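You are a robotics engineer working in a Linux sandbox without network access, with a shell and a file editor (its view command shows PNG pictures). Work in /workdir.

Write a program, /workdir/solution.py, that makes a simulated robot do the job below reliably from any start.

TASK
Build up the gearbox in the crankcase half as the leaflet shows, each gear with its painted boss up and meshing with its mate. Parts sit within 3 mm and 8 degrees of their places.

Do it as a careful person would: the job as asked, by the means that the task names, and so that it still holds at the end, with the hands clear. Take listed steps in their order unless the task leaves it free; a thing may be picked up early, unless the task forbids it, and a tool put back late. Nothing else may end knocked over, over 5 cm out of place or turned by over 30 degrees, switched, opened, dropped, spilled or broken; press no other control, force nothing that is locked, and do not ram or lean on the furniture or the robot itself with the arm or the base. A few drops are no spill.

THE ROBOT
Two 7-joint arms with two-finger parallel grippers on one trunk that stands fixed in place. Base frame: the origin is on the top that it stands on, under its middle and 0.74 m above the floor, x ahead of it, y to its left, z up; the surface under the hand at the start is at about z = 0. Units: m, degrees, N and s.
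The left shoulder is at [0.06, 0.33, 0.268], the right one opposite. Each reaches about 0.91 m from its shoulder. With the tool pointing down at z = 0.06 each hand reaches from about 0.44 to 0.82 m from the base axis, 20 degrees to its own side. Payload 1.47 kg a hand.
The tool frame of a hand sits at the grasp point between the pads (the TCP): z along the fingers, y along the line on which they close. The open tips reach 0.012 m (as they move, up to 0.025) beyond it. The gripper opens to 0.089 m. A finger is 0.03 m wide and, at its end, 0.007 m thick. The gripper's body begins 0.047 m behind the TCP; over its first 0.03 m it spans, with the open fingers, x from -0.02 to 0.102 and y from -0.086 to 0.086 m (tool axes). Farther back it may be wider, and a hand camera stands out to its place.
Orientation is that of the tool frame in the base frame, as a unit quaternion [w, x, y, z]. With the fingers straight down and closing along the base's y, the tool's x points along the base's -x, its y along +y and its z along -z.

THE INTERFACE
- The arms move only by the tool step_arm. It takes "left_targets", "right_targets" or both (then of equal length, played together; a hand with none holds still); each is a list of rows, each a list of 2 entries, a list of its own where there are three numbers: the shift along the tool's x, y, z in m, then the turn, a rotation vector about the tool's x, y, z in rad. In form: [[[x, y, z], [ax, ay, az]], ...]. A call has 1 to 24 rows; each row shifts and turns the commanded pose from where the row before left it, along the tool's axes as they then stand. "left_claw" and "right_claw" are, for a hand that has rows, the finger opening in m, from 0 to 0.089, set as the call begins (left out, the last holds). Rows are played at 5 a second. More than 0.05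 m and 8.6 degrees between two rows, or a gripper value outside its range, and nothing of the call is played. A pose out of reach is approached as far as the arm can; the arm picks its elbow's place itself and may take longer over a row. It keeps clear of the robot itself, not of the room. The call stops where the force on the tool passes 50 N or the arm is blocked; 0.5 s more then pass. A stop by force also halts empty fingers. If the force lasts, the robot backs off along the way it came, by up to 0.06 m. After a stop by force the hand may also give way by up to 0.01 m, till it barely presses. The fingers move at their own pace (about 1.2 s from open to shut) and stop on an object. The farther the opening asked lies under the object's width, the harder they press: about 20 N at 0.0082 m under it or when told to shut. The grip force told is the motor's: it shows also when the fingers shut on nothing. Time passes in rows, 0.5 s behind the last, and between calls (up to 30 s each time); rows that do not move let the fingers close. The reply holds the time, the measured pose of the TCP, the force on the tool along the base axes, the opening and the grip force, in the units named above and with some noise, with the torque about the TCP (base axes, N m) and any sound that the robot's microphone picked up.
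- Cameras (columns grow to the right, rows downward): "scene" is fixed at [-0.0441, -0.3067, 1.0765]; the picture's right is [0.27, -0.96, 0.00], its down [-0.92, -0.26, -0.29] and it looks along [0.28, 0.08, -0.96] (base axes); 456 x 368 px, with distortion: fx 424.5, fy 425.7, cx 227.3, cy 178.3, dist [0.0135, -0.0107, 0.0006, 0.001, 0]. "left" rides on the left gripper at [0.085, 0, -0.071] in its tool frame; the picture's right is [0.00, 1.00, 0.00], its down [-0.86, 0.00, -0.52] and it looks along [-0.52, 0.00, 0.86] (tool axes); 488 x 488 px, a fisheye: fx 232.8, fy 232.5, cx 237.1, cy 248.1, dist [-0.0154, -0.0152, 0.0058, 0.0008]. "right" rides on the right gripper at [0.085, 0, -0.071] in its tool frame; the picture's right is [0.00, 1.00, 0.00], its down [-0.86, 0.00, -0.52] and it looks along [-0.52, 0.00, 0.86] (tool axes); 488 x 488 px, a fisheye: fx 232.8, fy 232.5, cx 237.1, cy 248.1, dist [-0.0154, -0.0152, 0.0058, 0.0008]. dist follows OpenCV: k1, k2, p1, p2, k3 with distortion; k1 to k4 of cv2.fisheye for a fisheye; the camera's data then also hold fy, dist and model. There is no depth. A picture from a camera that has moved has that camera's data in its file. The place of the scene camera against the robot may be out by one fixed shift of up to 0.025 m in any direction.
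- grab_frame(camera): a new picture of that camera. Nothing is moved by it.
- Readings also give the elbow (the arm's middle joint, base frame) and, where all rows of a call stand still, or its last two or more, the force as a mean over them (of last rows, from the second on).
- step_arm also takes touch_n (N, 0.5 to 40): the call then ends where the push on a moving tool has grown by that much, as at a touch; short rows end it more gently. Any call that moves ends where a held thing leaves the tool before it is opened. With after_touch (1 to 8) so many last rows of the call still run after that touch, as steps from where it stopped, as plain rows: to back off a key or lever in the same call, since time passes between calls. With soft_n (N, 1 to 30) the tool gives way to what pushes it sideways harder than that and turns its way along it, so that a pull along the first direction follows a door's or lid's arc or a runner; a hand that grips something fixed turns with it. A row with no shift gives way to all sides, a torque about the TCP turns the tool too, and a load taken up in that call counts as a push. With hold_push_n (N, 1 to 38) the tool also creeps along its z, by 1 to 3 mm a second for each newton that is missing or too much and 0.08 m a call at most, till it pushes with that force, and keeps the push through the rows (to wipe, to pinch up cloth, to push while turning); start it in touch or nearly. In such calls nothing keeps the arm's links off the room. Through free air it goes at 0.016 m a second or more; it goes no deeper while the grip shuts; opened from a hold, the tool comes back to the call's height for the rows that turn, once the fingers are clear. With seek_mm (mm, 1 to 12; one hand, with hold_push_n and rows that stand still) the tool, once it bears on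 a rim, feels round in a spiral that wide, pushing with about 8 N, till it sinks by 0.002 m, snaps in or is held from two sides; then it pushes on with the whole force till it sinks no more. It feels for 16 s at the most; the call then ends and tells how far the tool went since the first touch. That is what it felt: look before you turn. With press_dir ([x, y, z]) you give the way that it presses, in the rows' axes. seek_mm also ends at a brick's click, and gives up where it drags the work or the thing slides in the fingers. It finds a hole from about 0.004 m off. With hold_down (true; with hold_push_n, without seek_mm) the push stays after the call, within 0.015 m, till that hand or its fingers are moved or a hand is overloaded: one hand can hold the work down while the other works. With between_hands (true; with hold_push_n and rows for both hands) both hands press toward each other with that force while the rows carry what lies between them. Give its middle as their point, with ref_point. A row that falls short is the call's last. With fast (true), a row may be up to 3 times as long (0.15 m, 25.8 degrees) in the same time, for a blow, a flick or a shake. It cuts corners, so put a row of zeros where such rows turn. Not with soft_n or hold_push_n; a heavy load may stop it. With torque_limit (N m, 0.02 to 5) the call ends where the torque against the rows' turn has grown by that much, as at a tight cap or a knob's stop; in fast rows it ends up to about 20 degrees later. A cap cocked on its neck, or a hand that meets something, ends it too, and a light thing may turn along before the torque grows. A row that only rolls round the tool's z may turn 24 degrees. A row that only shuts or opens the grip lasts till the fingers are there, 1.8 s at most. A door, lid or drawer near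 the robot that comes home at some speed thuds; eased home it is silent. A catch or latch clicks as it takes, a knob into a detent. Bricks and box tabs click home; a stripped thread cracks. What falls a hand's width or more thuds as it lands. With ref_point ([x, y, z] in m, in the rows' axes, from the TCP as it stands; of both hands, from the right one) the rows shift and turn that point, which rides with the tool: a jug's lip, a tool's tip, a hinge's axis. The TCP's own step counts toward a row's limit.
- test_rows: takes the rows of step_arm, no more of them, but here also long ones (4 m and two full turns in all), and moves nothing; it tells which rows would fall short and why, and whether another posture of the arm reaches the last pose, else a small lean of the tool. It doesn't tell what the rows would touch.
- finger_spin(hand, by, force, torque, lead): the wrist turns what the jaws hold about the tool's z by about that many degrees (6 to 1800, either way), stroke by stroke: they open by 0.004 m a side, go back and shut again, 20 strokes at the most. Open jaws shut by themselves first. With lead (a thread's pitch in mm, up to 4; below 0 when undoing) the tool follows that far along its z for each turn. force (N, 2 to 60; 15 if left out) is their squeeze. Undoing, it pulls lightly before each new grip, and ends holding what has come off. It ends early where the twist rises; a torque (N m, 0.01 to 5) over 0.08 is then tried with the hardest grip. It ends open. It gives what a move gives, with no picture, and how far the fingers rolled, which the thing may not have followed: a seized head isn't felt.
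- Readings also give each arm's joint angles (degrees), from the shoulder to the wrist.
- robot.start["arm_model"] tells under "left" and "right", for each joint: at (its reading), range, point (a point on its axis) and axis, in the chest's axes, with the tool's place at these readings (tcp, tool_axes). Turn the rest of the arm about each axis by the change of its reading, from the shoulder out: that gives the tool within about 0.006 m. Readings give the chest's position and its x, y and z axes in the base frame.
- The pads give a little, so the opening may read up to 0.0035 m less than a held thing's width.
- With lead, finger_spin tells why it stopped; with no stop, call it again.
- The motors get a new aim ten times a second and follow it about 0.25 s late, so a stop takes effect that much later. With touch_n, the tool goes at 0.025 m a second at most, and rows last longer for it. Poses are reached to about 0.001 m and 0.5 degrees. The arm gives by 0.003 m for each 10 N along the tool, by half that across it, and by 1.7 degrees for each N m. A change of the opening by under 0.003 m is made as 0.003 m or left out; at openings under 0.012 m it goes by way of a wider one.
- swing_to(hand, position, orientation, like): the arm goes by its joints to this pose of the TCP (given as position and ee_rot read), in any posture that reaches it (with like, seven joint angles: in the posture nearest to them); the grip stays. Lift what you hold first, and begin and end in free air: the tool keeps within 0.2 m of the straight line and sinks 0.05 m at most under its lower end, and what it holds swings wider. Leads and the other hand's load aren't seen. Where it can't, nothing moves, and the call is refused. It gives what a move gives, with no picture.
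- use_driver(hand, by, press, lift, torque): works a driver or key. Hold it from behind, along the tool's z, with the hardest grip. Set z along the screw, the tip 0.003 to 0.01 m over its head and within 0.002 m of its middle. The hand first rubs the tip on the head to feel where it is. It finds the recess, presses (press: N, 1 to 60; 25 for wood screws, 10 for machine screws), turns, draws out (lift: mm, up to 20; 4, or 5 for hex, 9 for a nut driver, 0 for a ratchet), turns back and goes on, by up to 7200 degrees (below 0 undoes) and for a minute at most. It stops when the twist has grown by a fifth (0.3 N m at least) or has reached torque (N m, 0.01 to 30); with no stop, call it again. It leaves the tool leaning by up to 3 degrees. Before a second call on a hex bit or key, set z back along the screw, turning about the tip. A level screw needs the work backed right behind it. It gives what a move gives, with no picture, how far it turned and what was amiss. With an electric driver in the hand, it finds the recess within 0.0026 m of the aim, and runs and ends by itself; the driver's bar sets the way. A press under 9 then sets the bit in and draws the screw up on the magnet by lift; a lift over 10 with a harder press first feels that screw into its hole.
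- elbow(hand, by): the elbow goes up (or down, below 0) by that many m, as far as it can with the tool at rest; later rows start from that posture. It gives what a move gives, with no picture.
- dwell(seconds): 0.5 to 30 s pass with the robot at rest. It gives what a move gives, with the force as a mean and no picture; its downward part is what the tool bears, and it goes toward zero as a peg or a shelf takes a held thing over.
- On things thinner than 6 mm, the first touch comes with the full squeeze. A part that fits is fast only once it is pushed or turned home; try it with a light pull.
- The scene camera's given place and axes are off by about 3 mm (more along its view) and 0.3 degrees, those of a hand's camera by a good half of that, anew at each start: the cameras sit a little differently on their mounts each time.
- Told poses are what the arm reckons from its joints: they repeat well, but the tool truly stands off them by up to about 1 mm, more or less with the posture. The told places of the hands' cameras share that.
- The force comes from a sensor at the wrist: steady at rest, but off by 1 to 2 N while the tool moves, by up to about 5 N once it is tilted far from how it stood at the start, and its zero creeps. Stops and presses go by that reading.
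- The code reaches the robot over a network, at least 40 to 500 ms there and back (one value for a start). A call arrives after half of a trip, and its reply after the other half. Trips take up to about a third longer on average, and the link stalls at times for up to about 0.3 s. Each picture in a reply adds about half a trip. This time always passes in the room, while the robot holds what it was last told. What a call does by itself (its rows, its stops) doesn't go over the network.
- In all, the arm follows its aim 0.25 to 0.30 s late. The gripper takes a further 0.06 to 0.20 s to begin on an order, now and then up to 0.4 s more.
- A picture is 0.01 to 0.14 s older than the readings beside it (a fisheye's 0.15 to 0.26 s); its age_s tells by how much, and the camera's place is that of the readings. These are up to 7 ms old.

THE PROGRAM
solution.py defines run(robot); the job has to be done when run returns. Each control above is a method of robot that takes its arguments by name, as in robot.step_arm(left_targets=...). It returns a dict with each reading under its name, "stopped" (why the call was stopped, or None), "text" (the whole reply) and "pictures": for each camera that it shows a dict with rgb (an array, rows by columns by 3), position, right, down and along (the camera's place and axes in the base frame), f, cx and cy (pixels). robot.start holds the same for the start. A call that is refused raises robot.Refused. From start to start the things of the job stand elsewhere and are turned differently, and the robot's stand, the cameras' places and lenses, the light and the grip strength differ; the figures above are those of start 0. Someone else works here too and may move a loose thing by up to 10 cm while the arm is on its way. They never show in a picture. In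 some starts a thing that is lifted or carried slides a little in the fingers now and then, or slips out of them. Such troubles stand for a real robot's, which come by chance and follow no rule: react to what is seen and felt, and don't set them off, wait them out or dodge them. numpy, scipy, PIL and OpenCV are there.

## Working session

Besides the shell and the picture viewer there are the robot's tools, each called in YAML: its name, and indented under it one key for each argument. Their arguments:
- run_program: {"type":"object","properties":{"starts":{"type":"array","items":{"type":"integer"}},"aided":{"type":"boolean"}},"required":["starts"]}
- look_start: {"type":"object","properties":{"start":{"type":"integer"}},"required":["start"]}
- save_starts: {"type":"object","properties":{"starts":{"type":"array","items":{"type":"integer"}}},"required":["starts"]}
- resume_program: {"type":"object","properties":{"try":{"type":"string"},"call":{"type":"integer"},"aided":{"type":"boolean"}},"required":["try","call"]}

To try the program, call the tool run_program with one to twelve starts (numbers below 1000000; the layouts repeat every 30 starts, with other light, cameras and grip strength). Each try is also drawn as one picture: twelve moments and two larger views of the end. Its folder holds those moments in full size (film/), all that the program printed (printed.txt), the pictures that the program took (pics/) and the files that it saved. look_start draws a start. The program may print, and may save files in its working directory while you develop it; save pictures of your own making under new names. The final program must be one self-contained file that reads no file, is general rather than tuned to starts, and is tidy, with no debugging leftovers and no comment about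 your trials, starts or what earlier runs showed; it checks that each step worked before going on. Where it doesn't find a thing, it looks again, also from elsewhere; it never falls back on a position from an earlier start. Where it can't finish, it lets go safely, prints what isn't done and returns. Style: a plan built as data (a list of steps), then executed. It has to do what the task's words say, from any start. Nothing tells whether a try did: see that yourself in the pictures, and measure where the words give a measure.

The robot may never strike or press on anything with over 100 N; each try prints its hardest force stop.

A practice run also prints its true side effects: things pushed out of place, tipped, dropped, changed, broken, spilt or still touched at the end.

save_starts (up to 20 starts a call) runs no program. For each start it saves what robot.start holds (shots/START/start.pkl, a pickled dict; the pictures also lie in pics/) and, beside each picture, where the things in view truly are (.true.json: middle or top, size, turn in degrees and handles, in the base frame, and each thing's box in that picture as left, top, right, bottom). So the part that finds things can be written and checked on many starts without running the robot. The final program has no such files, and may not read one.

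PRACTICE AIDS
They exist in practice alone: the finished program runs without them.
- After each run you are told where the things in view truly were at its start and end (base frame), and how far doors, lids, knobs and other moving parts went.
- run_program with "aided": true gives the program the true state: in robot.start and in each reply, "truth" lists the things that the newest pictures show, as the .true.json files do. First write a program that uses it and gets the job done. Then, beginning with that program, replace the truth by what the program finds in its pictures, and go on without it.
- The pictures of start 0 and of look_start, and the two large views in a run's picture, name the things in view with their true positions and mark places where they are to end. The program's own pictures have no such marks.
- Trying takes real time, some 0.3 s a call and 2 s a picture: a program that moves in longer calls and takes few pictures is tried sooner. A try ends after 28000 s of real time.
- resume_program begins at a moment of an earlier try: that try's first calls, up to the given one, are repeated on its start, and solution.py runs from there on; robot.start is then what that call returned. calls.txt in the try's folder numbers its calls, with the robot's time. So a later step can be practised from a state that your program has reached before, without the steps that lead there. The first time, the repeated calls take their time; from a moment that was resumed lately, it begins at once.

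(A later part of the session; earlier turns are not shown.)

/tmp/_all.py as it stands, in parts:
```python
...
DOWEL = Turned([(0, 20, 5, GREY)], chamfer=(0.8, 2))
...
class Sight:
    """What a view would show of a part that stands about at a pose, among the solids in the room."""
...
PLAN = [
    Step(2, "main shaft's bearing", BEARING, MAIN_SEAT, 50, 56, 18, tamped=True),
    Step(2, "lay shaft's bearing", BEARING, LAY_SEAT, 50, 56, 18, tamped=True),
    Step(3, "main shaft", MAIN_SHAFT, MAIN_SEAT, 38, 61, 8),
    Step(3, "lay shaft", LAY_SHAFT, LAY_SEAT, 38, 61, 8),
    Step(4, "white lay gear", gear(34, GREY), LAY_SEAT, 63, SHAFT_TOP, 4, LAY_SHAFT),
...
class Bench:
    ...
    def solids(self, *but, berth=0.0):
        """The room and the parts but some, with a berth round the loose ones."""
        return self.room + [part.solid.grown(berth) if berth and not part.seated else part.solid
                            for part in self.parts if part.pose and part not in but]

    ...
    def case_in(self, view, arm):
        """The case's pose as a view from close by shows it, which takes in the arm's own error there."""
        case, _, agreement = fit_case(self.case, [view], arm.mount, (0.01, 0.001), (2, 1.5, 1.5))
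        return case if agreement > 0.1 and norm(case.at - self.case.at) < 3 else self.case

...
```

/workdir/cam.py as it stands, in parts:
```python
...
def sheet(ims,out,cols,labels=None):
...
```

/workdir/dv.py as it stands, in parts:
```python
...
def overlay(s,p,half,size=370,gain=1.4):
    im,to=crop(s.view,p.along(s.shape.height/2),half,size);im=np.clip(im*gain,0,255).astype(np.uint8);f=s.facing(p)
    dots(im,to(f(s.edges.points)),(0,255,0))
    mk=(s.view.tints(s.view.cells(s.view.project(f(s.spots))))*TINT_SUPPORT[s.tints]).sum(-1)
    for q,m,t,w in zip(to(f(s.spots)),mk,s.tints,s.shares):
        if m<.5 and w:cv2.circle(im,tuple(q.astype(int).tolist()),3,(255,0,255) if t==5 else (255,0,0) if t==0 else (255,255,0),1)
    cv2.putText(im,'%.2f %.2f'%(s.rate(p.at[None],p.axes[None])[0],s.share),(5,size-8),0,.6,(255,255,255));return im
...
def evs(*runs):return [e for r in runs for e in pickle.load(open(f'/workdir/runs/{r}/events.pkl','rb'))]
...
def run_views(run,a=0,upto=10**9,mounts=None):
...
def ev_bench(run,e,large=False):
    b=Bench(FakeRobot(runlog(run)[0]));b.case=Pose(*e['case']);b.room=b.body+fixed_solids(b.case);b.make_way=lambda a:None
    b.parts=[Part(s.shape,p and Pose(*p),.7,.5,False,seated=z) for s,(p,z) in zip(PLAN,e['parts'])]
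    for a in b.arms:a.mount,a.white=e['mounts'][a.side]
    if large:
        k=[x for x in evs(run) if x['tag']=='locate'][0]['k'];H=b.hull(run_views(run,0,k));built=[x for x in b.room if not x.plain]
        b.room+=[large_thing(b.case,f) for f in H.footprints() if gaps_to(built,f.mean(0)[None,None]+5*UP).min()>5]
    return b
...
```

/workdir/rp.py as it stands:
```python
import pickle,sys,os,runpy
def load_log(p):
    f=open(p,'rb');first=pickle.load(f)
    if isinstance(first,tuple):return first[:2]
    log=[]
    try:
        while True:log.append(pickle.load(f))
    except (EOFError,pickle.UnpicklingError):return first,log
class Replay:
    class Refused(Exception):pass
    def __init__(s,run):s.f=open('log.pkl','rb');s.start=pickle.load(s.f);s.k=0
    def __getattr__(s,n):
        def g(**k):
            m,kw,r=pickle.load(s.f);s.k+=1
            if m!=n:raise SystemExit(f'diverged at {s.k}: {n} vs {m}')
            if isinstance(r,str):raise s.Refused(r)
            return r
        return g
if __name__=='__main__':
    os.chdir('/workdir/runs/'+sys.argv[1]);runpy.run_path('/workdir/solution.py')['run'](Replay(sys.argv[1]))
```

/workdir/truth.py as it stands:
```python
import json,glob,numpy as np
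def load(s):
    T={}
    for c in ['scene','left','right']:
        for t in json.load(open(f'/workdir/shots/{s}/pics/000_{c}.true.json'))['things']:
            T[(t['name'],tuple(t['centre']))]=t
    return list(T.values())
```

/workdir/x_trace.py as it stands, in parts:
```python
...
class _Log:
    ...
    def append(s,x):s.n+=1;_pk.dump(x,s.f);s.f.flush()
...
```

```bash
cd /workdir && cat src/30_shapes.py src/34_sight.py
```

```text
# ---------------------------------------------------------------- the parts' shapes
# A part's frame has its origin in the middle of its foot, and z along its axis.

MODULE = 1.75
SIDEWAYS = Pose(np.zeros(3), turn(UP, 90))


class Shape:
    """What a part looks like: its edges, points in layers from its core to its surround, and whence each is seen.

    It can be pinched at its waists: each is a frame whose y is the line of closing, a width, and the two corners of
    where the pads may bear. Its spins are the turns about its axis that leave it the same.
    """
    teeth = 0

    def prepare(self, edges, directions):
        self.edges, self.directions = edges, directions
        cloud = np.random.default_rng(0).uniform(self.low - 8, self.high + 8, (50000, 3))
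        depth = self.distance(cloud)
        skin = cloud[(depth > -1.5) & (depth < -0.5)]
        self.skin = skin[self.tint(skin) >= 0][:300]
        self.skin_tint = self.tint(self.skin)
        self.halo = cloud[(depth > 2) & (depth < 4)][:300]
        self.core = cloud[depth < max(-4.5, 0.6 * depth.min())][:60]
        self.bulk = cloud[depth < 0, 2].mean()
        self.reversible = self.distance(self.skin * (1, 1, -1) + self.height * UP).max() < 0
        self.surround = cloud[(depth > 5) & (depth < 8)][:200]
        march = np.concatenate([np.arange(0, 10, 0.75), np.arange(10, 100, 2)])[:, None, None]

        def nearest(points, steps):
            return np.array([self.distance(points + steps * way).min(0) for way in directions])

        self.edge_seen = (nearest(edges.points, march[1:]) > -0.25) & (abs(directions @ edges.tangents.T) < 0.97)
        self.skin_seen = nearest(self.skin, march[4:]) > 0.3
        self.halo_seen = np.minimum(nearest(self.halo, march), nearest(self.halo, -march)) > 1.5


class Turned(Shape):
    """A part made on a lathe: sections (low, high, radius, tint) and painted rings (height, inner, outer, tint).

    One section may be rough, with teeth or a spring in place of clean edges. A chamfer is (depth, width).
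    """
    round, spins = True, range(0, 360, 10)

    def __init__(self, sections, bore=0.0, rings=(), rough=None, teeth=0, chamfer=(0, 0)):
        self.sections, self.bore, self.rings, self.teeth = sections, bore, rings, teeth
        self.height = sections[-1][1]
        self.radius = max(section[2] for section in sections)
        self.low, self.high = vec(-self.radius, -self.radius, 0), vec(self.radius, self.radius, self.height)
        self.rough = None if rough is None else sections[rough]
        self.waists = [(SIDEWAYS, 2 * radius, low * UP, high * UP) for low, high, radius, _ in sections]
        self.waists += [(SIDEWAYS.shifted((radius + bore) / 2 * EAST), radius - bore, low * UP, high * UP)
                        for low, high, radius, _ in sections if bore]
        if self.height <= 20:
            end = sections[-1][2] - chamfer[1]
            self.waists += [(Pose(self.height / 2 * UP, turn(EAST, 90)), self.height, vec(0, 0, 0), end * UP)]
        pitch = 1.0 if self.radius < 6 else 2.0
        plain = [section for section in sections if section is not self.rough]
        depth, width = chamfer
        circles = {(np.clip(z, depth, self.height - depth), round(radius)): radius
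                   for low, high, radius, _ in plain for z in (low, high)}
        if width:
            circles |= {(0, 0): sections[0][2] - width, (self.height, 0): sections[-1][2] - width}
        circles |= {(z, round(radius)): radius for z, inner, outer, _ in rings for radius in (inner, outer)}
        circles |= {(z, 0): bore for z in (0, self.height) if bore}
        pieces = [arc(z * UP, radius, pitch=pitch) for (z, _), radius in circles.items()]
        pieces += [line(vec(0, side * radius, low), vec(0, side * radius, high), pitch=pitch)
                   for low, high, radius, _ in plain for side in (-1, 1) if high - low > 3]
        slants = np.radians(np.arange(3, 180, 6))
        self.prepare(joined(pieces), np.stack([np.sin(slants), 0 * slants, np.cos(slants)], 1))

    def distance(self, points):
        flat = np.stack([np.hypot(points[..., 0], points[..., 1]), points[..., 2]], -1)
        return np.min([box_distance(flat, vec(self.bore or -radius, low), vec(radius, high))
                       for low, high, radius, _ in self.sections], 0)

    def lowest(self, axes):
        """How far above the foot the lowest point lies, in an attitude."""
        level = np.hypot(*axes[2, :2])
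        return min(z * axes[2, 2] - radius * level for low, high, radius, _ in self.sections for z in (low, high))

    def tint(self, points):
        """The tint at points of the skin; none (-1) in the bore, among the teeth and where paint ends."""
        radial, height = norm(points[:, :2]), points[:, 2]
        tints = np.full(len(points), GREY)
        for low, high, _, tint in self.sections:
            tints[(height > low) & (height < high)] = tint
        for z, inner, outer, tint in self.rings:
            tints[(abs(height - z) < 3.5) & (radial > inner - 1) & (radial < outer + 2) & (tints != tint)] = -1
            tints[(abs(height - z) < 1.6) & (radial > inner + 0.5) & (radial < outer - 0.5)] = tint
        in_bore = (radial < self.bore + 1.5) & (abs(height - self.height / 2) < self.height / 2 - 1.5) & (self.bore > 0)
        return np.where(in_bore | (radial > self.radius - 3) & (self.teeth > 0), -1, tints)

    @staticmethod
    def facing(axes, toward):
        """The same axis, with x turned toward a direction."""
        side = unit(np.cross(axes[..., 2], toward + 1e-6))
        return np.stack([np.cross(side, axes[..., 2]), side, axes[..., 2]], -1)


class Plate(Shape):
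    """A flat frame, long along x and thin along y, round a window of brass gauze."""
    round, spins = False, (0, 180)

    def __init__(self, length, thickness, height, border):
        self.height, self.radius, self.border = height, length / 2, border
        self.low, self.high = vec(-length / 2, -thickness / 2, 0), vec(length / 2, thickness / 2, height)
        corners = corners_of(self.low, self.high)
        frames = [Pose(height / 2 * UP, axes) for axes in (SIDEWAYS.axes, np.eye(3), turn(EAST, 90))]
        halves = [abs(frame.local(self.high)) for frame in frames]
        self.waists = [(frame, 2 * half[1], -half * (1, 0, 1), half * (1, 0, 1)) for frame, half in zip(frames, halves)]
        pieces = [line(a, b) for a, b in itertools.combinations(corners, 2) if np.sum(a != b) == 1]
        ways = np.array([way for way in itertools.product((-1, -0.3, 0.3, 1), repeat=3) if 1 in np.abs(way)])
        self.prepare(joined(pieces), unit(ways))

    def distance(self, points):
        return box_distance(points, self.low, self.high)

    def lowest(self, axes):
        return (corners_of(self.low, self.high) @ axes[2]).min()

    def tint(self, points):
        return np.where(box_distance(points[:, ::2], self.low[::2], self.high[::2]) < -self.border, YELLOW, GREY)

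    @staticmethod
    def facing(axes, toward):
        return axes


def gear(teeth, paint):
    tip = MODULE * (teeth / 2 + 1)
    rings = [(16.2, 8.7, 12.2, paint)] + [(8.5, 12, min(16.6, tip - 4.5), paint)] * (teeth > 17)
    return Turned([(0, 8.5, tip, GREY), (8.5, 12, 12, GREY), (12, 16.2, 12.2, paint)], 7.7, rings, 0, teeth)


BEARING = Turned([(0, 11, 17.2, GREY)], 7.6, [(z, 10.5, 14.5, ORANGE) for z in (0, 11)])
MAIN_SHAFT = Turned([(0, 24, 7.3, GREY), (24, 33, 14, GREY), (33, 36, 8, GREY), (36, 41.3, 9.6, GREY),
                     (41.3, 103.3, 7.3, GREY)], rough=1, teeth=14, chamfer=(1.3, 1.3))
LAY_SHAFT = Turned([(0, 23, 7.3, GREY), (23, 25, 9.7, GREY), (25, 103.3, 7.3, GREY)], chamfer=(1.3, 1.3))
WASHER = Turned([(0, 2, 13.4, GREY)], 7.9)
DRUM = Turned([(0, 18, 6, GREY), (18, 80, 17.1, GREY), (80, 92.3, 5.8, GREY)], chamfer=(0.8, 0.8))
SPINDLE = Turned([(0, 17.5, 6.8, GREY), (17.5, 22.5, 13.5, YELLOW), (22.5, 46, 12.4, GREY), (46, 50.3, 14, YELLOW),
                  (50.3, 88.4, 6.8, GREY)], rough=2, chamfer=(0.8, 0.8))
DOWEL = Turned([(0, 20, 5, GREY)], chamfer=(0.8, 2))
STRAINER = Plate(44, 5, 34, 4)


# ---------------------------------------------------------------- matching a part with pictures

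CHANCE = np.random.default_rng(1)


def spaced(chosen, count):
    """At most so many of the chosen, evenly spread, as indices."""
    indices = np.flatnonzero(chosen)
    return indices[np.linspace(0, len(indices) - 1, min(count, len(indices))).astype(int)]


class Sight:
    """What a view would show of a part that stands about at a pose, among the solids in the room."""

    def __init__(self, shape, pose, view, solids):
        self.shape, self.view = shape, view
        self.toward = view.pose.at - pose.along(shape.height / 2)
        frame = self.facing(pose)
        row = (shape.directions @ (self.toward @ frame.axes)).argmax()

        def shown(points):
            return view.shows(view.project(frame(points))) & ~meets(solids, frame(points), view.pose.at - frame(points))

        def on_background(points):
            return ~meets([solid for solid in solids if not solid.plain], frame(points), frame(points) - view.pose.at)

        edges = shape.edges.only(shape.edge_seen[row])
        self.edges = edges.only(shown(edges.points))
        self.share = len(self.edges.points) / len(edges.points)
        skin, halo = spaced(shape.skin_seen[row], 60), spaced(shape.halo_seen[row], 40)
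        skin, halo = skin[shown(shape.skin[skin])], halo[shown(shape.halo[halo])]
        self.spots = np.concatenate([shape.skin[skin], shape.halo[halo]])
        self.tints = np.concatenate([shape.skin_tint[skin], np.full(len(halo), BACKGROUND)])
        self.shares = np.repeat([0.35 / max(len(skin), 10), 0.2 / max(len(halo), 10)], [len(skin), len(halo)])
        before_metal = ~on_background(self.spots)
        self.shares[before_metal & (self.tints == BACKGROUND)] = 0
        self.tints[before_metal & (self.tints == GREY)] = UNPAINTED
        if shape.teeth:
            face = shape.rough[int(self.toward @ pose.axis > 0)]
            angles = np.arange(4 * shape.teeth) * 90 / shape.teeth
            self.pitch_circle = (shape.radius - MODULE) * heading(angles) + face * UP
            self.teeth_shown = shown(self.pitch_circle)

    def facing(self, pose):
        return Pose(pose.at, self.shape.facing(pose.axes, self.toward))

    def rate(self, at, axes, broad=False):
        """How well each of some poses explains the picture, up to 1: by its edges, its tints and its teeth."""
        view, turned = self.view, self.shape.facing(axes, self.toward).transpose(0, 2, 1)

        def pixels(points):
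            return view.project(at[:, None] + points @ turned)

        edges = self.edges.only(spaced(np.ones(len(self.edges.points)), 80))
        on_edge = pixels(edges.points)
        run = pixels(edges.points + edges.tangents) - on_edge
        (x, y), lengths = np.moveaxis(unit(run), -1, 0), norm(run[0])
        grain = sample(view.broad_grain if broad else view.grain, on_edge) / GRAIN_SCALE
        mark = (grain[..., 0] * (y * y - x * x) - grain[..., 1] * 2 * x * y) @ lengths / max(lengths.sum(), 12)
        mark = 0.6 * np.minimum(mark, 0.3 + 0.5 * mark)
        support = (view.tints(view.cells(pixels(self.spots))) * TINT_SUPPORT[self.tints]).sum(-1)
        mark += 0.5 * UNTOLD + (support - UNTOLD) @ self.shares
        if self.shape.teeth:
            shades = sample(view.smooth, pixels(self.pitch_circle))
            ripple = (shades - np.roll(shades, 2, 1)) * self.teeth_shown[:, None]
            ripple /= norm(ripple)[..., None] + 3
            beat = np.einsum("pkc,k->pc", ripple, 1j ** np.arange(len(self.pitch_circle)))
            mark += 0.5 * (norm(abs(beat)) - 0.25 * self.teeth_shown.sum()) / max(self.teeth_shown.sum(), 60)
        return mark


def sights_of(shape, pose, views, solids, count=5):
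    """The part as the nearest views would show it."""
    middle = pose.along(shape.height / 2)
    showing = [view for view in views if view.shows(view.project(middle)) and norm(view.pose.at - middle) < 480]
    showing.sort(key=lambda view: norm(view.pose.at - middle))
    return [Sight(shape, pose, view, solids) for view in showing[:count]]


def rate(sights, poses, broad=False):
    at, axes = np.array([pose.at for pose in poses]), np.array([pose.axes for pose in poses])
    mark = np.average([sight.rate(at, axes, broad) for sight in sights], 0,
                      [(sight.share + 0.01) / norm(sight.toward) for sight in sights])
    return 0.3 + (mark - 0.3) * min(1, max(sight.share for sight in sights) / 0.6)


def jostle(sights, pose, spread, rounds, crowd=60):
    """Improves a pose by trying many near it, round after round. Also gives its rating."""
    spread = np.array(spread, float)
    for _ in range(rounds):
        middle = pose.along(sights[0].shape.height / 2)
        steps = CHANCE.normal(size=(crowd, 6)) * spread
        steps[0] = 0
        poses = [pose.turned(rotation, middle).shifted(step[:3]) for rotation, step in zip(turn(steps[:, 3:]), steps)]
        best = steps[np.argsort(-rate(sights, poses, spread[0] > 1.8))[:crowd // 10]]
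        pose = pose.turned(turn(best[:, 3:].mean(0)), middle).shifted(best[:, :3].mean(0))
        spread = 0.5 * spread + 0.4 * best.std(0)
    return pose, rate(sights, [pose])[0]


def fit_pose(sights, pose, spread, reaches=(3, 2, 1.5, 1.5), axes=np.eye(3)):
    """Fits a part's edges to the pictures, within a spread of shifts and turns. Also gives the share that agree."""
    springs = np.kron(np.eye(2), axes) / spread
    stiffness, strain = springs @ springs.T, np.zeros(6)
    for reach in reaches:
        middle, rows = pose.along(sights[0].shape.height / 2), []
        for sight in sights:
            edges = sight.edges.placed(sight.facing(pose))
            offset, slope, clearness = seek_edges(sight.view, edges, reach)
            rows.append((rigid_slopes(slope, edges.points, middle), offset, clearness))
        slopes, offsets, weights = map(np.concatenate, zip(*rows))
        step = robust_step(slopes, offsets, weights, reach, stiffness, strain)
        strain += step
        pose = pose.turned(turn(step[3:]), middle).shifted(step[:3])
    return pose, np.sum(weights * (abs(offsets) < 0.6)) / max(len(weights), 20)
```

```bash
cd /workdir && export OMP_NUM_THREADS=1 OPENBLAS_NUM_THREADS=1; sed -n 120,200p dv.py; cat t_seat.py
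```

```text
    def test_rows(s,**k):return {}
def ev_bench(run,e,large=False):
    b=Bench(FakeRobot(runlog(run)[0]));b.case=Pose(*e['case']);b.room=b.body+fixed_solids(b.case);b.make_way=lambda a:None
    b.parts=[Part(s.shape,p and Pose(*p),.7,.5,False,seated=z) for s,(p,z) in zip(PLAN,e['parts'])]
    for a in b.arms:a.mount,a.white=e['mounts'][a.side]
    if large:
        k=[x for x in evs(run) if x['tag']=='locate'][0]['k'];H=b.hull(run_views(run,0,k));built=[x for x in b.room if not x.plain]
        b.room+=[large_thing(b.case,f) for f in H.footprints() if gaps_to(built,f.mean(0)[None,None]+5*UP).min()>5]
    return b
def calls(run,a,b):
    start,log=runlog(run)
    for k in range(a,b+1):
        n,kw,r=log[k-1];s=next((x for x in('left','right') if x+'_targets' in kw),None)
        if isinstance(r,str):print(k,n,'REFUSED',r[:200])
        elif n!='step_arm':print(k,n,r.get('text','')[:260] if n=='test_rows' else '')
        else:
            rows=np.array(kw[s+'_targets']);w,x,y,z=r[s+'_ee_rot'];ax=Rotation.from_quat([x,y,z,w]).as_matrix();l,sd=lean_and_side(ax)
            print(k,s[0],len(rows),f"t{r['time_s']:.0f}",(1000*vec(*r[s+'_position'])).round(1),f'lean {norm(l):.0f} side {sd:.0f}','F',vec(*r[s+'_contact_force']),'M',vec(*r[s+'_moment']),f"gap {1000*r[s+'_finger_gap']:.1f}",'J',vec(*r[s+'_joint angles']).round().astype(int),{a:b for a,b in kw.items() if 'targets' not in a and 'dir' not in a} or '',(r['stopped'] or '')[:60],*[l[:200] for l in r["text"].split("\n") if "joints allow" not in l and not l.startswith(("left_","right_","time_s","chest","stopped"))])
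"seat ratings on logged views: with the part there, and on the last view of that seat before"
from dv import *
import dv,os,collections
if not os.path.exists('seat.pkl'):
    D=[]
    for f in sorted(glob.glob('runs/02[5-9]*/events.pkl')+glob.glob('runs/03*/events.pkl')):
        run=f.split('/')[1]
        try:E=evs(run)
        except Exception:continue
        for e in E:
            if e['tag']=='seat':
                v=run_views(run,e['k'],e['k'],e['mounts'])[0]
                D.append((run,e,dict(picture=v.picture,tool=(v.tool.at,v.tool.axes),gap=v.gap,mount=v.mount,white=v.white,truth=v.truth,side=v.side)))
        start=runlog(run)[0];dv._LOGS.clear()
    pickle.dump((start,D),open('seat.pkl','wb'))
start,D=pickle.load(open('seat.pkl','rb'))
R=collections.defaultdict(list);N=collections.defaultdict(list)
def judge(b,st,v,side,part):
    home=st.home(b.case_in(v,b.arms[side=='right']));s=Sight(st.shape,home,v,b.solids(part));rises=np.arange(-3,25)
    poses=[home.shifted(vec(x,y,r)) for r in rises for x,y in itertools.product((-.6,0,.6),repeat=2)]
    m=rate([s],poses).reshape(len(rises),-1).max(1);return m.max(),rises[m.argmax()],s.share,m[:7].max()
for run,e,d in D[::int(sys.argv[1]) if len(sys.argv)>1 else 1]:
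    dv._LOGS[run]=(start,[]);b=ev_bench(run,e);p=b.parts[e['i']];v=View(d['picture'],Pose(*d['tool']),d['gap'],d['mount'],d['white']);st=PLAN[e['step']]
    mid=st.home(b.case).along(st.shape.height/2);ts=[norm(1000*vec(*t['centre'])-mid) for t in d['truth'] or [] if all(k in t['name'] for k in e['name'].split())]
    there=min(ts,default=99)<3 or e['name']=='dowel';r=judge(b,st,v,d['side'],p)
    (R if there else N)[st.name].append(r)
    if there and (r[0]<.5 or r[1]>2):print(run,e['k'],st.name,np.round(r,2))
    if there and e['step']<17:
        p.pose=st.home(b.case);nx=PLAN[e['step']+1];r=judge(b,nx,v,d['side'],None)
        if r[2]>.5:N[nx.name].append(r)
for st in PLAN:
    r=np.array(R[st.name]);n=np.array(N[st.name] or [(0,0,0,0)])
    print(f'{st.name:28s} there {len(r)} min {r[:,0].min():.2f} med {np.median(r[:,0]):.2f} rise {r[:,1].min():.0f}..{r[:,1].max():.0f} | absent {len(n)} max {n[:,0].max():.2f} (rise {n[n[:,0].argmax(),1]:.0f}) at home {n[:,3].max():.2f}')
```

```bash
cd /workdir && export OMP_NUM_THREADS=1 OPENBLAS_NUM_THREADS=1; cat > _a.py <<'E'
from dv import *
ims=[]
for run,ks in (('028_start16',(498,519,521,523,548,551)),('028_start26',(426,449,451,472,474)),('028_start23',())):
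    for e in evs(run):
        if e['tag']=='seat' and e['k'] in ks:
            b=ev_bench(run,e);p=b.parts[e['i']];v=run_views(run,e['k'],e['k'],e['mounts'])[0];st=PLAN[e['step']]
            home=st.home(b.case_in(v,b.arms[v.side=='right']));s=Sight(st.shape,home,v,b.solids(p))
            ims.append(overlay(s,home,30 if st.shape is DOWEL else 50,300))
sheet(ims,'a',4)
E
python _a.py
```

```text
(no output)
```

View /workdir/v/a.png

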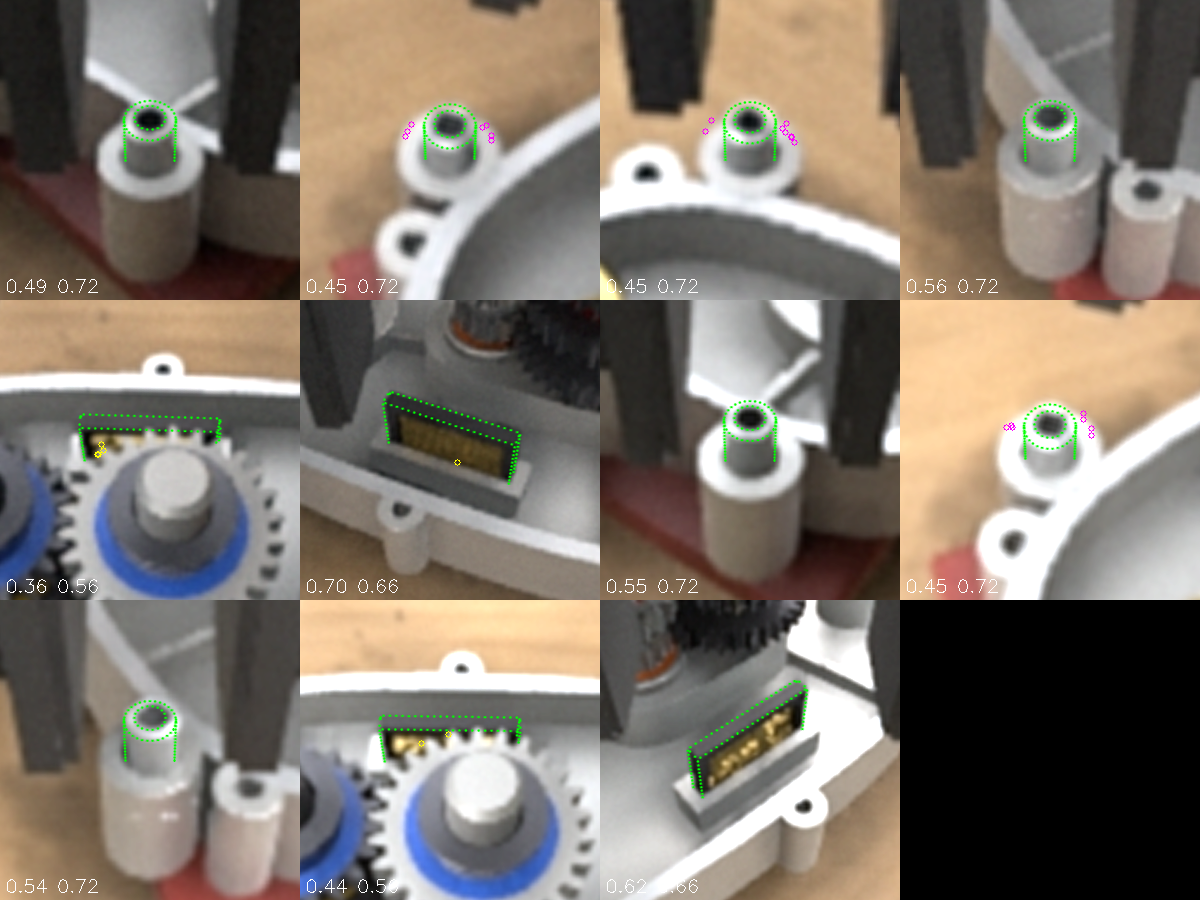

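```bash
cd /workdir && cat src/50_grips.py src/35_find.py
```

```text
# ---------------------------------------------------------------- grips and carries

PLAY, TIGHT_PLAY, FIRM = 9.0, 5.0, 13.0
DETOUR, GRAZING, AWKWARD, TOO_AWKWARD = 3.5, 6, 12, 30
IN_THE_AIR = 190


@dataclass(frozen=True)
class Grip:
    """A way to pinch a part across a width, with a cost that is the higher the weaker it is.

    The tool is tilted from the part's axis, about the line on which the fingers close, and then rolled. The fingers'
    lower corner lies at a height over the part's foot, and so far short of its axis. From there they may sink on by
    feel. They come open by the play, and are asked to close by the squeeze more than the part lets them.
    """
    width: float
    height: float
    tilt: float = 0
    short: float = 15
    cost: float = 0
    sink: float = 0
    roll: float = 0
    squeeze: float = FIRM
    play: float = PLAY
    frame: Pose = SIDEWAYS

    @property
    def opening(self):
        return self.width + self.play

    @property
    def hold(self):
        """The tool's pose in the part's frame."""
        axes = turn(NORTH, self.tilt) @ np.diag([1.0, -1.0, -1.0])
        at = vec(self.short, 0, self.height) - axes @ vec(15, 0, tip_reach(self.width))
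        return self.frame * Pose(at, axes @ turn(UP, self.roll))


SHAFT_GRIPS = [Grip(14.6, 64), Grip(14.6, 74, cost=0.5), Grip(14.6, 85, cost=1.5), Grip(14.6, 66, 22, 12, 1),
               Grip(14.6, 64, 45, 10, 1.5), Grip(14.6, 48, 45, 14.7, 2), Grip(14.6, 43, 90, -6, 1.5),
               Grip(14.6, 70, 90, -6, 2)]
GRIPS = {
    BEARING: [Grip(34.4, 3.5), Grip(34.4, 3.5, 0, 7, 1), Grip(34.4, 3, 15, 5, 1.5), Grip(34.4, 2.6, 30, 2, 2.5),
              Grip(34.4, 2.4, 45, 0, 3.5), Grip(34.4, 6.8, cost=4), Grip(34.4, -18, 90, -8, 4)],
    MAIN_SHAFT: SHAFT_GRIPS,
    LAY_SHAFT: SHAFT_GRIPS,
    WASHER: [Grip(26.8, -5.5), Grip(26.8, -3.5, cost=2), Grip(26.8, -5, 0, 6, 1.5), Grip(26.8, -5, 20, 5, 1.5),
             Grip(26.8, -2, 30, 0, 3, squeeze=3)]
    + [Grip(26.8, 0.9, tilt, short, cost, 3, squeeze=2, play=TIGHT_PLAY)
       for tilt, short, cost in ((45, 0.9, 3.5), (32, 1, 4), (20, 1.5, 5), (10, 2, 6), (0, 3, 7), (0, 15, 7))],
    DRUM: [Grip(34.2, 48), Grip(34.2, 58, cost=0.5), Grip(34.2, 68, cost=1.5), Grip(34.2, 50, 22, 13, 1),
           Grip(34.2, 43, 45, 7, 1.5), Grip(34.2, 42, 60, 1, 2), Grip(34.2, 25, 90, -12, 1.5),
           Grip(34.2, 48, 90, -12, 2), Grip(34.2, 34, 90, -6, 4)],
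    SPINDLE: [Grip(13.8, 54), Grip(13.8, 64, cost=0.5), Grip(13.8, 73, cost=1.5), Grip(13.8, 55, 22, 12, 1),
              Grip(13.8, 54, 45, 10, 1.5), Grip(13.8, 54, 60, 4, 2), Grip(13.8, 54, 90, -10, 2),
              Grip(27.6, 19, 90, -10, 1.5), Grip(27.6, 19, 90, -5, 4), Grip(13.8, 52, 90, -4.5, 4.5)],
    DOWEL: [Grip(10, 9.8), Grip(10, 12, cost=1.5), Grip(10, 9.8, 0, 6, 1), Grip(10, 9.8, 15, 4, 1.5),
            Grip(10, 9.5, 30, 1, 3), Grip(10, 9.5, 45, 0, 4), Grip(10, 12.5, 90, -4.1, 2, 1.5)],
    STRAINER: [Grip(44, 18), Grip(44, 25, cost=1), Grip(44, 19, 25, 3, 2), Grip(44, 20, 90, -1.6, 2, 2),
               Grip(44, 5, 45, 19.6, 3, 2), Grip(34, 2, 90, -1.6, 2, 2, roll=90)],
}


def gear_grips(shape):
    """By the boss, right down on the face if that is wide enough for the open fingers; or by the teeth."""
    height, sink = (9.3, 1.2) if shape.radius > 18.5 else (9.8, 0)
    across = 2 * shape.radius
    return [Grip(24.4, height, sink=sink), Grip(24.4, height, 0, 6, 1.5, sink), Grip(24.4, height, 20, 2, 3),
            Grip(across, 1.5, 45, 0, 3.5), Grip(across, -11, 90, -8, 3), Grip(across, 9, 180, -15, 2),
            Grip(across, 6, 180, -15, 2.5), Grip(across, 9, 205, -3, 3)]


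def grips_of(shape):
    grips = GRIPS.get(shape) or gear_grips(shape)
    grips = grips + [replace(grip, roll=grip.roll + 180) for grip in grips if grip.tilt % 180 or abs(grip.short) != 15]
    return sorted(grips, key=lambda grip: grip.cost)


def improvised_grips(part, solids, draws=80000):
    """Grips drawn by chance all over a part's waists: the best of those that find room where it lies."""
    shape, found = part.shape, []
    pose, thin = Pose(part.pose.at, shape.facing(part.pose.axes, UP)), shape.height < 3
    for frame, width, low, high in shape.waists:
        tilts, rolls, spins = (CHANCE.choice(values, draws) for values in (range(0, 360, 5), (0, 180), shape.spins))
        inward, deep = np.exp(CHANCE.uniform(np.log(0.5 if thin else 1.5), np.log((15, 10)), (draws, 2))).T
        bites = np.stack([15 + (15 - inward) * CHANCE.choice((-1, 1), draws), 0 * deep, deep], 1)
        spots, tilted = CHANCE.uniform(low, high, (draws, 3)), turn(tilts[:, None] * NORTH) @ np.diag([1.0, -1.0, -1.0])
        corners, spun = spots + np.einsum("nij,nj->ni", tilted, bites), pose.axes @ turn(spins[:, None] * UP)
        at = pose.at + np.einsum("nij,nj->ni", spun, frame(corners - tilted @ vec(15, 0, tip_reach(width))))
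        axes = spun @ frame.axes @ tilted @ turn(rolls[:, None] * UP)
        costs = 3 + 5 / np.sqrt(np.minimum(inward, deep)) + norm(frame(spots) - shape.bulk * UP) / 10
        costs += 5 * (shape.teeth > 0 and frame.at[0] > 0)
        totals, kept = costs + 8 * (1 + axes[:, 2, 2]), np.flatnonzero(axes[:, 2, 2] < -0.5)
        hand = hand_points(width + TIGHT_PLAY)
        tips = np.concatenate([corners_of(*box) for box in hand_boxes(width + TIGHT_PLAY)[:2]])
        for points, rise, most in (tips, 0, draws), (hand[::17], 0, 6000), (hand, 0, 600), (hand, 25, 100):
            kept = kept[np.argsort(totals[kept])[:most]]
            placed = at[kept, None] + points @ axes[kept].transpose(0, 2, 1) + rise * UP
            gaps = gaps_to(solids + [part.solid] * (not rise), placed, 3).min(1)
            totals[kept] -= gaps / 2
            kept = kept[gaps > 0.8]
        found += [(totals[k], Grip(width, corners[k, 2], tilts[k], corners[k, 0], costs[k], 1.5, rolls[k],
                                   2 if thin else FIRM, TIGHT_PLAY, frame)) for k in kept[:12]]
    return [grip for _, grip in sorted(found, key=lambda entry: entry[0])[:20]]


def best_tool(arm, shape, hold, opening, pose, solids, bound):
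    """The least awkward way round a part in which the tool can hold it, and its cost, if that is under a bound."""
    pose = Pose(pose.at, shape.facing(pose.axes, UP))
    tools = [pose * hold.turned(turn(UP, spin), np.zeros(3)) for spin in shape.spins]
    costs = np.array([arm.strain(tool) for tool in tools])
    lifts = [(25, 0), (60, 0)] if pose.at[2] < IN_THE_AIR else []
    for ways in [(0, 0)], [(0, 0), (0, 22), (0, 45), *lifts]:
        tools, costs = [tool for tool, cost in zip(tools, costs) if cost < bound], costs[costs < bound]
        if not tools:
            return None, np.inf
        passed = [tool.shifted(up * UP - back * tool.axis) for tool in tools for up, back in ways]
        gaps = gaps_along(solids, hand_points(opening), passed).reshape(len(tools), len(ways), -1).min(1)
        totals = costs + crowding(gaps)
        costs[totals > totals.min() + 2] = np.inf
    return tools[totals.argmin()], totals.min()


def moved_with(tool, before, after, whole=False):
    """The tool's pose when a part goes from one pose to another; its spin counts only if the whole pose does."""
    rotation = after.axes @ before.axes.T if whole else swing(before.axis, after.axis)
    return tool.turned(rotation, before.at).shifted(after.at - before.at)


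@dataclass(eq=False)
class Carry:
    """How a part gets from a source to a target: by which arm, in which grip, and the tool's two poses.

    Once the part is gripped, held is its pose in the tool's frame; borne tells that it has been pushed against its seat.
    """
    cost: float
    part: Part
    arm: Arm
    grip: Grip
    source: Pose
    pick: Pose
    target: Pose = None
    place: Pose = None
    held: Pose = None
    borne: bool = False

    @property
    def pose(self):
        return self.arm.tool * self.held

    @property
    def pinch(self):
        """The middle of where the pads bear on the part, in the tool's frame."""
        points = self.held(self.part.shape.skin)
        beyond = box_distance(points[:, ::2], vec(-15, -15), vec(15, tip_reach(self.grip.width))) - abs(points[:, 1])
        return points[np.argsort(beyond)[:12]].mean(0) * (1, 0, 1)

    def grasp(self, pose):
        """Notes that the fingers have shut on the part, which squares it up between them."""
        shape = self.part.shape
        self.held = self.arm.tool.inverse() * pose
        across = self.held.axes @ (self.source.axes.T @ self.pick.axes[:, 1])
        if shape.round and abs(self.held.axis[1]) < 0.7:
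            across = unit(NORTH - self.held.axis * self.held.axis[1])
        self.held = self.held.turned(swing(across, NORTH), self.pinch)
        middle = shape.height / 2 * UP
        self.held = self.held.shifted((self.grip.hold.local(middle) - self.held(middle)) * NORTH)
        self.arm.carry = self

    def placing(self, target):
        """The tool's pose, near the planned one, that brings the part as it lies in the fingers to a target."""
        return moved_with(self.place, self.place * self.held, target)

    def divert(self, targets, solids):
        """Aims at the easiest target in reach, for the part as it lies in the fingers. Tells whether there is one."""
        ways = [(*best_tool(self.arm, self.part.shape, self.held.inverse(), self.grip.opening, target, solids, TOO_AWKWARD),
                 target) for target in targets]
        for place, cost, target in sorted(ways, key=lambda way: way[1]):
            if cost < TOO_AWKWARD and self.arm.can_visit(place):
                self.target, self.place = target, place
                return True
        return False

    def check(self):
        if not self.arm.pinches(self.grip.width):
            self.part.lose(self.arm.tool.at)
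            self.arm.carry = None
            self.arm.set_fingers(self.grip.opening)
            raise Setback("it slipped out of the fingers", 0.2)


def takings(part, pose, grips, arms, solids):
    """The ways in which some arms can take a part that lies at a pose, as carries that have no target yet."""
    shape, found = part.shape, []
    sources = [pose] + [pose * Pose(shape.height * UP, turn(EAST, 180))] * bool(shape.reversible)
    for grip, arm, source in itertools.product(grips, arms, sources):
        spent = grip.cost + 2 * part.mishaps[arm, grip]
        pick, cost = best_tool(arm, shape, grip.hold, grip.opening, source, solids, TOO_AWKWARD - spent)
        if spent + cost < TOO_AWKWARD:
            found.append(Carry(spent + cost, part, arm, grip, source, pick))
    return found


def by_cost(carries):
    return sorted(carries, key=lambda carry: carry.cost)


def aimed(takes, targets, solids, bound):
    """Carries aimed at one of some targets, that cost less than a bound and little more than their arm's best."""
    found = []
    for take, target in itertools.product(by_cost(takes), targets):
        left = min([bound] + [carry.cost + 4 for carry in found if carry.arm is take.arm]) - take.cost
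        if left > 0:
            place, cost = best_tool(take.arm, take.part.shape, take.grip.hold, take.grip.opening, target, solids, left)
            if cost < left:
                found.append(replace(take, cost=take.cost + cost, target=target, place=place))
    return by_cost(found)


def headroom(part, others):
    """How near a part would come to some others when it is lifted, but for where it touches them already."""
    solids, skin = [other.solid for other in others], part.shape.skin
    skin = skin[gaps_to(solids, part.pose(skin)[:, None]).min(1) > 1.5]
    return gaps_along(solids, skin, [part.pose.shifted(rise * UP) for rise in range(4, 100, 4)]).min()


# ---------------------------------------------------------------- finding parts

VOXEL = 4.0
LEVELS = (0, 12, 20)
FOUND, SURE = 0.46, 0.6


class Hull:
    """A box of the room in voxels: how surely each one is filled, with which paint, and how surely it is empty.

    Parts are sought in it with their lowest points at some levels.
    """

    def __init__(self, views, low, high, levels=LEVELS):
        self.low, self.levels = low, levels
        size = np.ceil((high - low) / VOXEL).astype(int)
        self.evidence = np.zeros((BACKGROUND + 1, *size), np.float32)
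        for first in range(0, size[0], 8):
            slab = self.evidence[:, first:first + 8]
            grid = self.points(np.moveaxis(np.indices(slab.shape[1:]), 0, -1) + (first, 0, 0))
            counts, sums = np.zeros(slab.shape[1:]), np.zeros((*slab.shape[1:], BACKGROUND + 1))
            for view in views:
                near = np.nonzero(norm(grid[:, :, 0] - view.pose.at) < 470)
                cells = view.cells(view.project(grid[near]))
                sums[near] += view.tints(cells) * view.free[cells][..., None]
                counts[near] += view.free[cells]
            shares = np.moveaxis(np.maximum(sums, 0), -1, 0) / np.maximum(counts, 2)
            filled = shares[:BACKGROUND].sum(0) ** 2
            slab[:] = [filled, *(filled ** 0.3 * shares[1:BACKGROUND] ** 0.7), 1 - filled]

    def points(self, cells):
        return self.low + VOXEL * cells

    def footprints(self):
        """Where large things stand."""
        filled = (self.evidence[GREY, :, :, :1] > 0.6).astype(np.uint8)
        labels, count = ndimage.label(cv2.morphologyEx(filled, cv2.MORPH_OPEN, np.ones((9, 9), np.uint8)))
        patches = [np.argwhere(labels[..., None] == label) for label in range(1, count + 1)]
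        return [self.points(cells) for cells in patches if len(cells) > 400]

    def leave_out(self, solids, margin):
        for cells in np.array_split(np.argwhere(self.evidence[GREY] > 0.03), 12):
            inside = gaps_to(solids, self.points(cells)[:, None], margin).min(1) < margin
            self.evidence[(slice(BACKGROUND), *cells[inside].T)] = 0

    def match(self, shape, axes, level):
        """For a part that rests on a level in one attitude: how well it matches at each place, and its foot's height.

        The upper side counts for more, since low down bare steel mirrors the board.
        """
        foot = level - shape.lowest(axes)
        core = shape.core @ axes.T
        weights = 0.3 + (core[:, 2] - core[:, 2].min()) / np.ptp(core[:, 2])
        surround = shape.surround @ axes.T
        surround = surround[surround[:, 2] > core[:, 2].mean() - 3][:40]
        painted = spaced(shape.skin_tint != GREY, 30)
        groups = [(core, GREY, weights / weights.sum()), (surround, BACKGROUND, 0.7 / len(surround)),
                  (shape.skin[painted] @ axes.T, shape.skin_tint[painted], 0.5 / max(len(painted), 1))]
        _, rows, columns, layers = self.evidence.shape
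        total = np.zeros((rows, columns), np.float32)
        for points, channels, weights in groups:
            cells = np.round((points + (foot - self.low[2]) * UP) / VOXEL).astype(int)
            for i, j, k, channel, weight in np.broadcast(*cells.T, channels, weights):
                layer = self.evidence[channel, max(i, 0):rows + min(i, 0), max(j, 0):columns + min(j, 0),
                                      min(max(k, 0), layers - 1)]
                total[max(-i, 0):rows - max(i, 0), max(-j, 0):columns - max(j, 0)] += np.float32(weight) * layer
        return total, foot

    def guesses(self, shape, attitudes, count):
        """The distinct poses in which a part matches best."""
        found, distinct = [], []
        for axes, level in itertools.product(attitudes, self.levels):
            total, foot = self.match(shape, axes, level)
            peaks = np.argwhere((total >= cv2.dilate(total, np.ones((5, 5), np.uint8))) & (total > 0.65))
            for i, j in peaks[np.argsort(-total[tuple(peaks.T)])[:count]]:
                found.append((total[i, j], i, j, foot, axes))
        for _, i, j, foot, axes in sorted(found, key=lambda guess: -guess[0]):
            pose = Pose(self.points(vec(i, j, 0)) + (foot - self.low[2]) * UP, axes)
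            if not any(norm(pose.along(shape.height / 2) - other.along(shape.height / 2)) < 10
                       and between(pose.axis, other.axis) < 35 for other in distinct):
                distinct.append(pose)
            if len(distinct) == count:
                break
        return distinct


def tipped(slant, count):
    return [turn(heading(side), slant) for side in np.arange(count) * 360 / count]


def attitudes(shape):
    """The ways in which a part may rest: upright, lying, leaning."""
    if not shape.round:
        return [[turn(UP, side) @ turn(EAST, slant) for side in range(0, end, 15)]
                for slant, end in ((0, 180), (90, 360), (60, 360))]
    if shape.height > 2 * shape.radius + 5:
        return [[np.eye(3)], tipped(90, 36) + tipped(180, 1),
                [axes for slant in (20, 35, 48, 60, 72, 82, 105, 130) for axes in tipped(slant, 24)]]
    return [[np.eye(3)], tipped(28, 8) + tipped(180, 1), tipped(55, 8) + tipped(90, 12) + tipped(150, 8)]


def is_vacant(shape, pose, parts):
    """Whether a part at a pose would fill none of the same room as the known ones."""
    return all(np.mean(other.shape.distance(other.pose.local(pose(shape.skin))) < 0.5) < 0.08
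               and np.mean(shape.distance(pose.local(other.pose(other.shape.skin))) < 0.5) < 0.08
               for other in parts if other.pose)


def implausible(shape, pose, solids):
    """Whether a part at a pose would float, or be deep inside something tall such as the leaflet."""
    tall, skin = [solid for solid in solids if solid.high[2] > RIM_TOP + 5], pose(shape.skin)[:, None]
    return gaps_to(solids, skin).min() > 5 or np.mean(gaps_to(tall, skin).min(1) < -8) > 0.3


def play_of(shape):
    """The shifts and turns by which a rough pose may be out."""
    tilt = min(12, 250 / max(shape.height, 2 * shape.radius))
    return vec(2, 2, 2, tilt, tilt, tilt)


def rested(shape, pose, solids, level=None):
    """The nearest pose in which a part stands or lies flat on the bench, the board, the rail or the case."""
    standing = abs(pose.axis[2]) > 0.7
    axis = unit(pose.axis * ((0, 0, 1) if standing else (1, 1, 0)))
    pose = pose.turned(swing(pose.axis, axis), pose.along(shape.height / 2))
    if not shape.round:
        pose = pose.turned(swing(pose.axes[:, 0], unit(pose.axes[:, 0] * (1, 1, 0))), pose.along(shape.height / 2))
    low = pose.at[2] + shape.lowest(pose.axes)
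    levels = LEVELS + (CASE_FLOOR, CRANK_BOSS[2], MAIN_SEAT[2])
    probes = np.array([[vec(*pose.along(shape.height / 2)[:2], level - 2)] for level in levels])
    borne = gaps_to(solids, probes).min(1) < 0
    levels = [level for level, held in zip(levels, borne) if held][int(borne[1]):]
    return pose.shifted(((level or min(levels, key=lambda level: abs(level - low))) - low) * UP)


def polished(shape, pose, views, solids, spread):
    sights = sights_of(shape, pose, views, solids)
    if not sights:
        return pose, 0.0
    trials = [jostle(sights, pose, spread, 4)]
    if spread[3] and trials[0][1] > 0.4 and trials[0][0].axis[2] < 0.99:
        trials += [jostle(sights, trials[0][0], spread * (1, 1, 1, wider, wider, wider), 7, 100) for wider in (1, 1.4, 1.8)]
    pose, _ = max(trials, key=lambda trial: trial[1])
    fitted, _ = fit_pose(sights, pose, 2 * spread + 0.01)
    scores = rate(sights, [pose, fitted])
    return (fitted if scores[1] > scores[0] - 0.03 else pose), scores.max()


def refined(shape, pose, views, solids):
    """The pose near a rough one that the pictures bear out best, resting flat if they allow it, and its score."""
    flat, flat_score = polished(shape, rested(shape, pose, solids), views, solids, play_of(shape) * (1, 1, 0, 0, 0, 1))
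    apart = between(flat.axis, pose.axis) > 10 or norm(flat.at - pose.at) > 7
    free, free_score = polished(shape, pose if apart else flat, views, solids, play_of(shape))
    if flat_score > free_score - 0.04 or abs(free.axis[2]) > 0.99 and norm(free.at - flat.at) < 3:
        return flat, max(flat_score, free_score - 0.04)
    return free, free_score - 0.04


def end_for_end(shape, pose):
    """The pose turned over, with the part's bulk kept where it is."""
    return pose.turned(turn(pose.axes[:, 1], 180), pose.along(shape.bulk))


def either_way(shape, pose, views, solids):
    """A rough pose refined, or else the same end for end; in doubt a part stands the right way up."""
    ways = [pose] if shape.reversible else [pose, end_for_end(shape, pose)]
    return max((refined(shape, way, views, solids) for way in ways), key=lambda found: found[1] + 0.03 * found[0].axis[2])


def candidates(shape, guesses, views, solids, known, judge, count):
    """The few of some rough poses that the pictures bear out best, refined and scored."""
    tried = []
    for pose in guesses:
        sights = sights_of(shape, pose, views, solids)
        if sum(sight.share > 0.3 for sight in sights) > 1:
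            tried.append(jostle(sights, pose, play_of(shape) * (1 if pose.axis[2] == 1 else 2), 4, 50))
    tried = [trial for trial in tried if not implausible(shape, trial[0], solids) and is_vacant(shape, trial[0], known)]
    tried.sort(key=lambda trial: -(trial[1] + judge(*trial)))
    return [refined(shape, pose, views, solids) for pose, _ in tried[:count]]


@dataclass(eq=False)
class Part:
    """One of the gearbox' parts. While it is sought, it has a doubtful pose or none, and maybe a spot where it was lost.

    Its score is that of its find; later pictures have to reach the bar for it to count as still there.
    """
    shape: Shape
    pose: Pose = None
    score: float = 0.0
    bar: float = 0.0
    sought: bool = True
    lost_at: np.ndarray = None
    seated: bool = False
    mishaps: Counter = field(default_factory=Counter)
    refuted: list = field(default_factory=list)

    def find(self, pose, score):
        self.pose, self.score, self.sought = pose, score, score < SURE
        self.expect(score)

    def expect(self, score):
        self.bar = np.clip(score - 0.15, 0.35, 0.5)

    def lose(self, near):
        self.pose, self.score, self.sought, self.lost_at = None, 0.0, True, near

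    def refute(self):
        """Notes that the part is not to be had where it seemed to be."""
        self.refuted.append(self.middle)
        self.lose(self.middle)

    @property
    def middle(self):
        return self.pose.along(self.shape.height / 2)

    @property
    def solid(self):
        return Solid(self.pose, self.shape.low, self.shape.high, self.shape.distance)


def credit(shape, pose, score, refuted, casting, berths):
    """A find's score, less for standing on a thin edge or being sunk in the casting; barely enough at a refuted spot."""
    score -= 0.15 * (shape.height < 3 and abs(pose.axis[2]) < 0.4)
    if not any(owner is shape and norm(pose.along(shape.height / 2) - berth.along(shape.height / 2)) < 6
               for owner, berth in berths):
        depth = -np.percentile(gaps_to(casting, pose(shape.skin)[:, None]).min(1), 10)
        score -= 0.05 * np.clip(depth - 1.5, 0, 5)
    repeats = sum(norm(pose.along(shape.height / 2) - spot) < 8 for spot in refuted)
    return min(score, FOUND + (score - FOUND) * 0.3 ** repeats)


def locate(parts, hulls, views, room, berths, caution=0.0, casting=()):
    """Finds the parts that are sought, trying some berths and their doubtful poses along with the hulls' guesses.

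    The striking ones come first, as a piece of one can pass for a plain part. Caution holds a find back till more
    attitudes have been tried. Gives the doubtful finds, the best first.
    """
    offers = [(part.score, part.shape, part.pose) for part in parts if part.sought and part.pose]
    for part in parts:
        part.pose = None if part.sought else part.pose
    stages = [[part for part in parts if part.shape not in (MAIN_SHAFT, LAY_SHAFT, WASHER, DOWEL)],
              [part for part in parts if part.shape in (MAIN_SHAFT, LAY_SHAFT)],
              [part for part in parts if part.shape in (WASHER, DOWEL)]]
    passes = [(0, 5, 0.62 + caution), (1, 12, 0.6 + caution), (2, 16, 0.56), (0, 16, 0.54), (2, 80, FOUND), (0, 16, FOUND)]
    for stage, (way, tries, bar) in itertools.product(stages, passes):
        known = [part for part in parts if part.pose]
        missing = [part for part in stage if not part.pose]
        solids = room + [part.solid for part in known]
        for hull in hulls if missing else ():
            hull.leave_out([part.solid for part in known], 4)
            for shape, count in Counter(part.shape for part in missing).items():
                guesses = hull.guesses(shape, attitudes(shape)[way], tries * count + 2)
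                guesses += [pose for owner, pose in berths if owner is shape and not way]
                refuted = [spot for part in missing if part.shape is shape for spot in part.refuted]
                judge = partial(credit, shape, refuted=refuted, casting=casting, berths=berths)
                offers += [(judge(pose, score), shape, pose)
                           for pose, score in candidates(shape, guesses, views, solids, known, judge, count + way + 1)]
        offers.sort(key=lambda offer: -offer[0])
        for score, shape, pose in offers:
            takers = [part for part in missing if part.shape is shape and not part.pose]
            if takers and score > bar and is_vacant(shape, pose, parts):
                takers[0].find(pose, score)
    TRACE("offers", offers)
    return [(shape, pose.along(shape.height / 2)) for _, shape, pose in offers if is_vacant(shape, pose, parts)]
```

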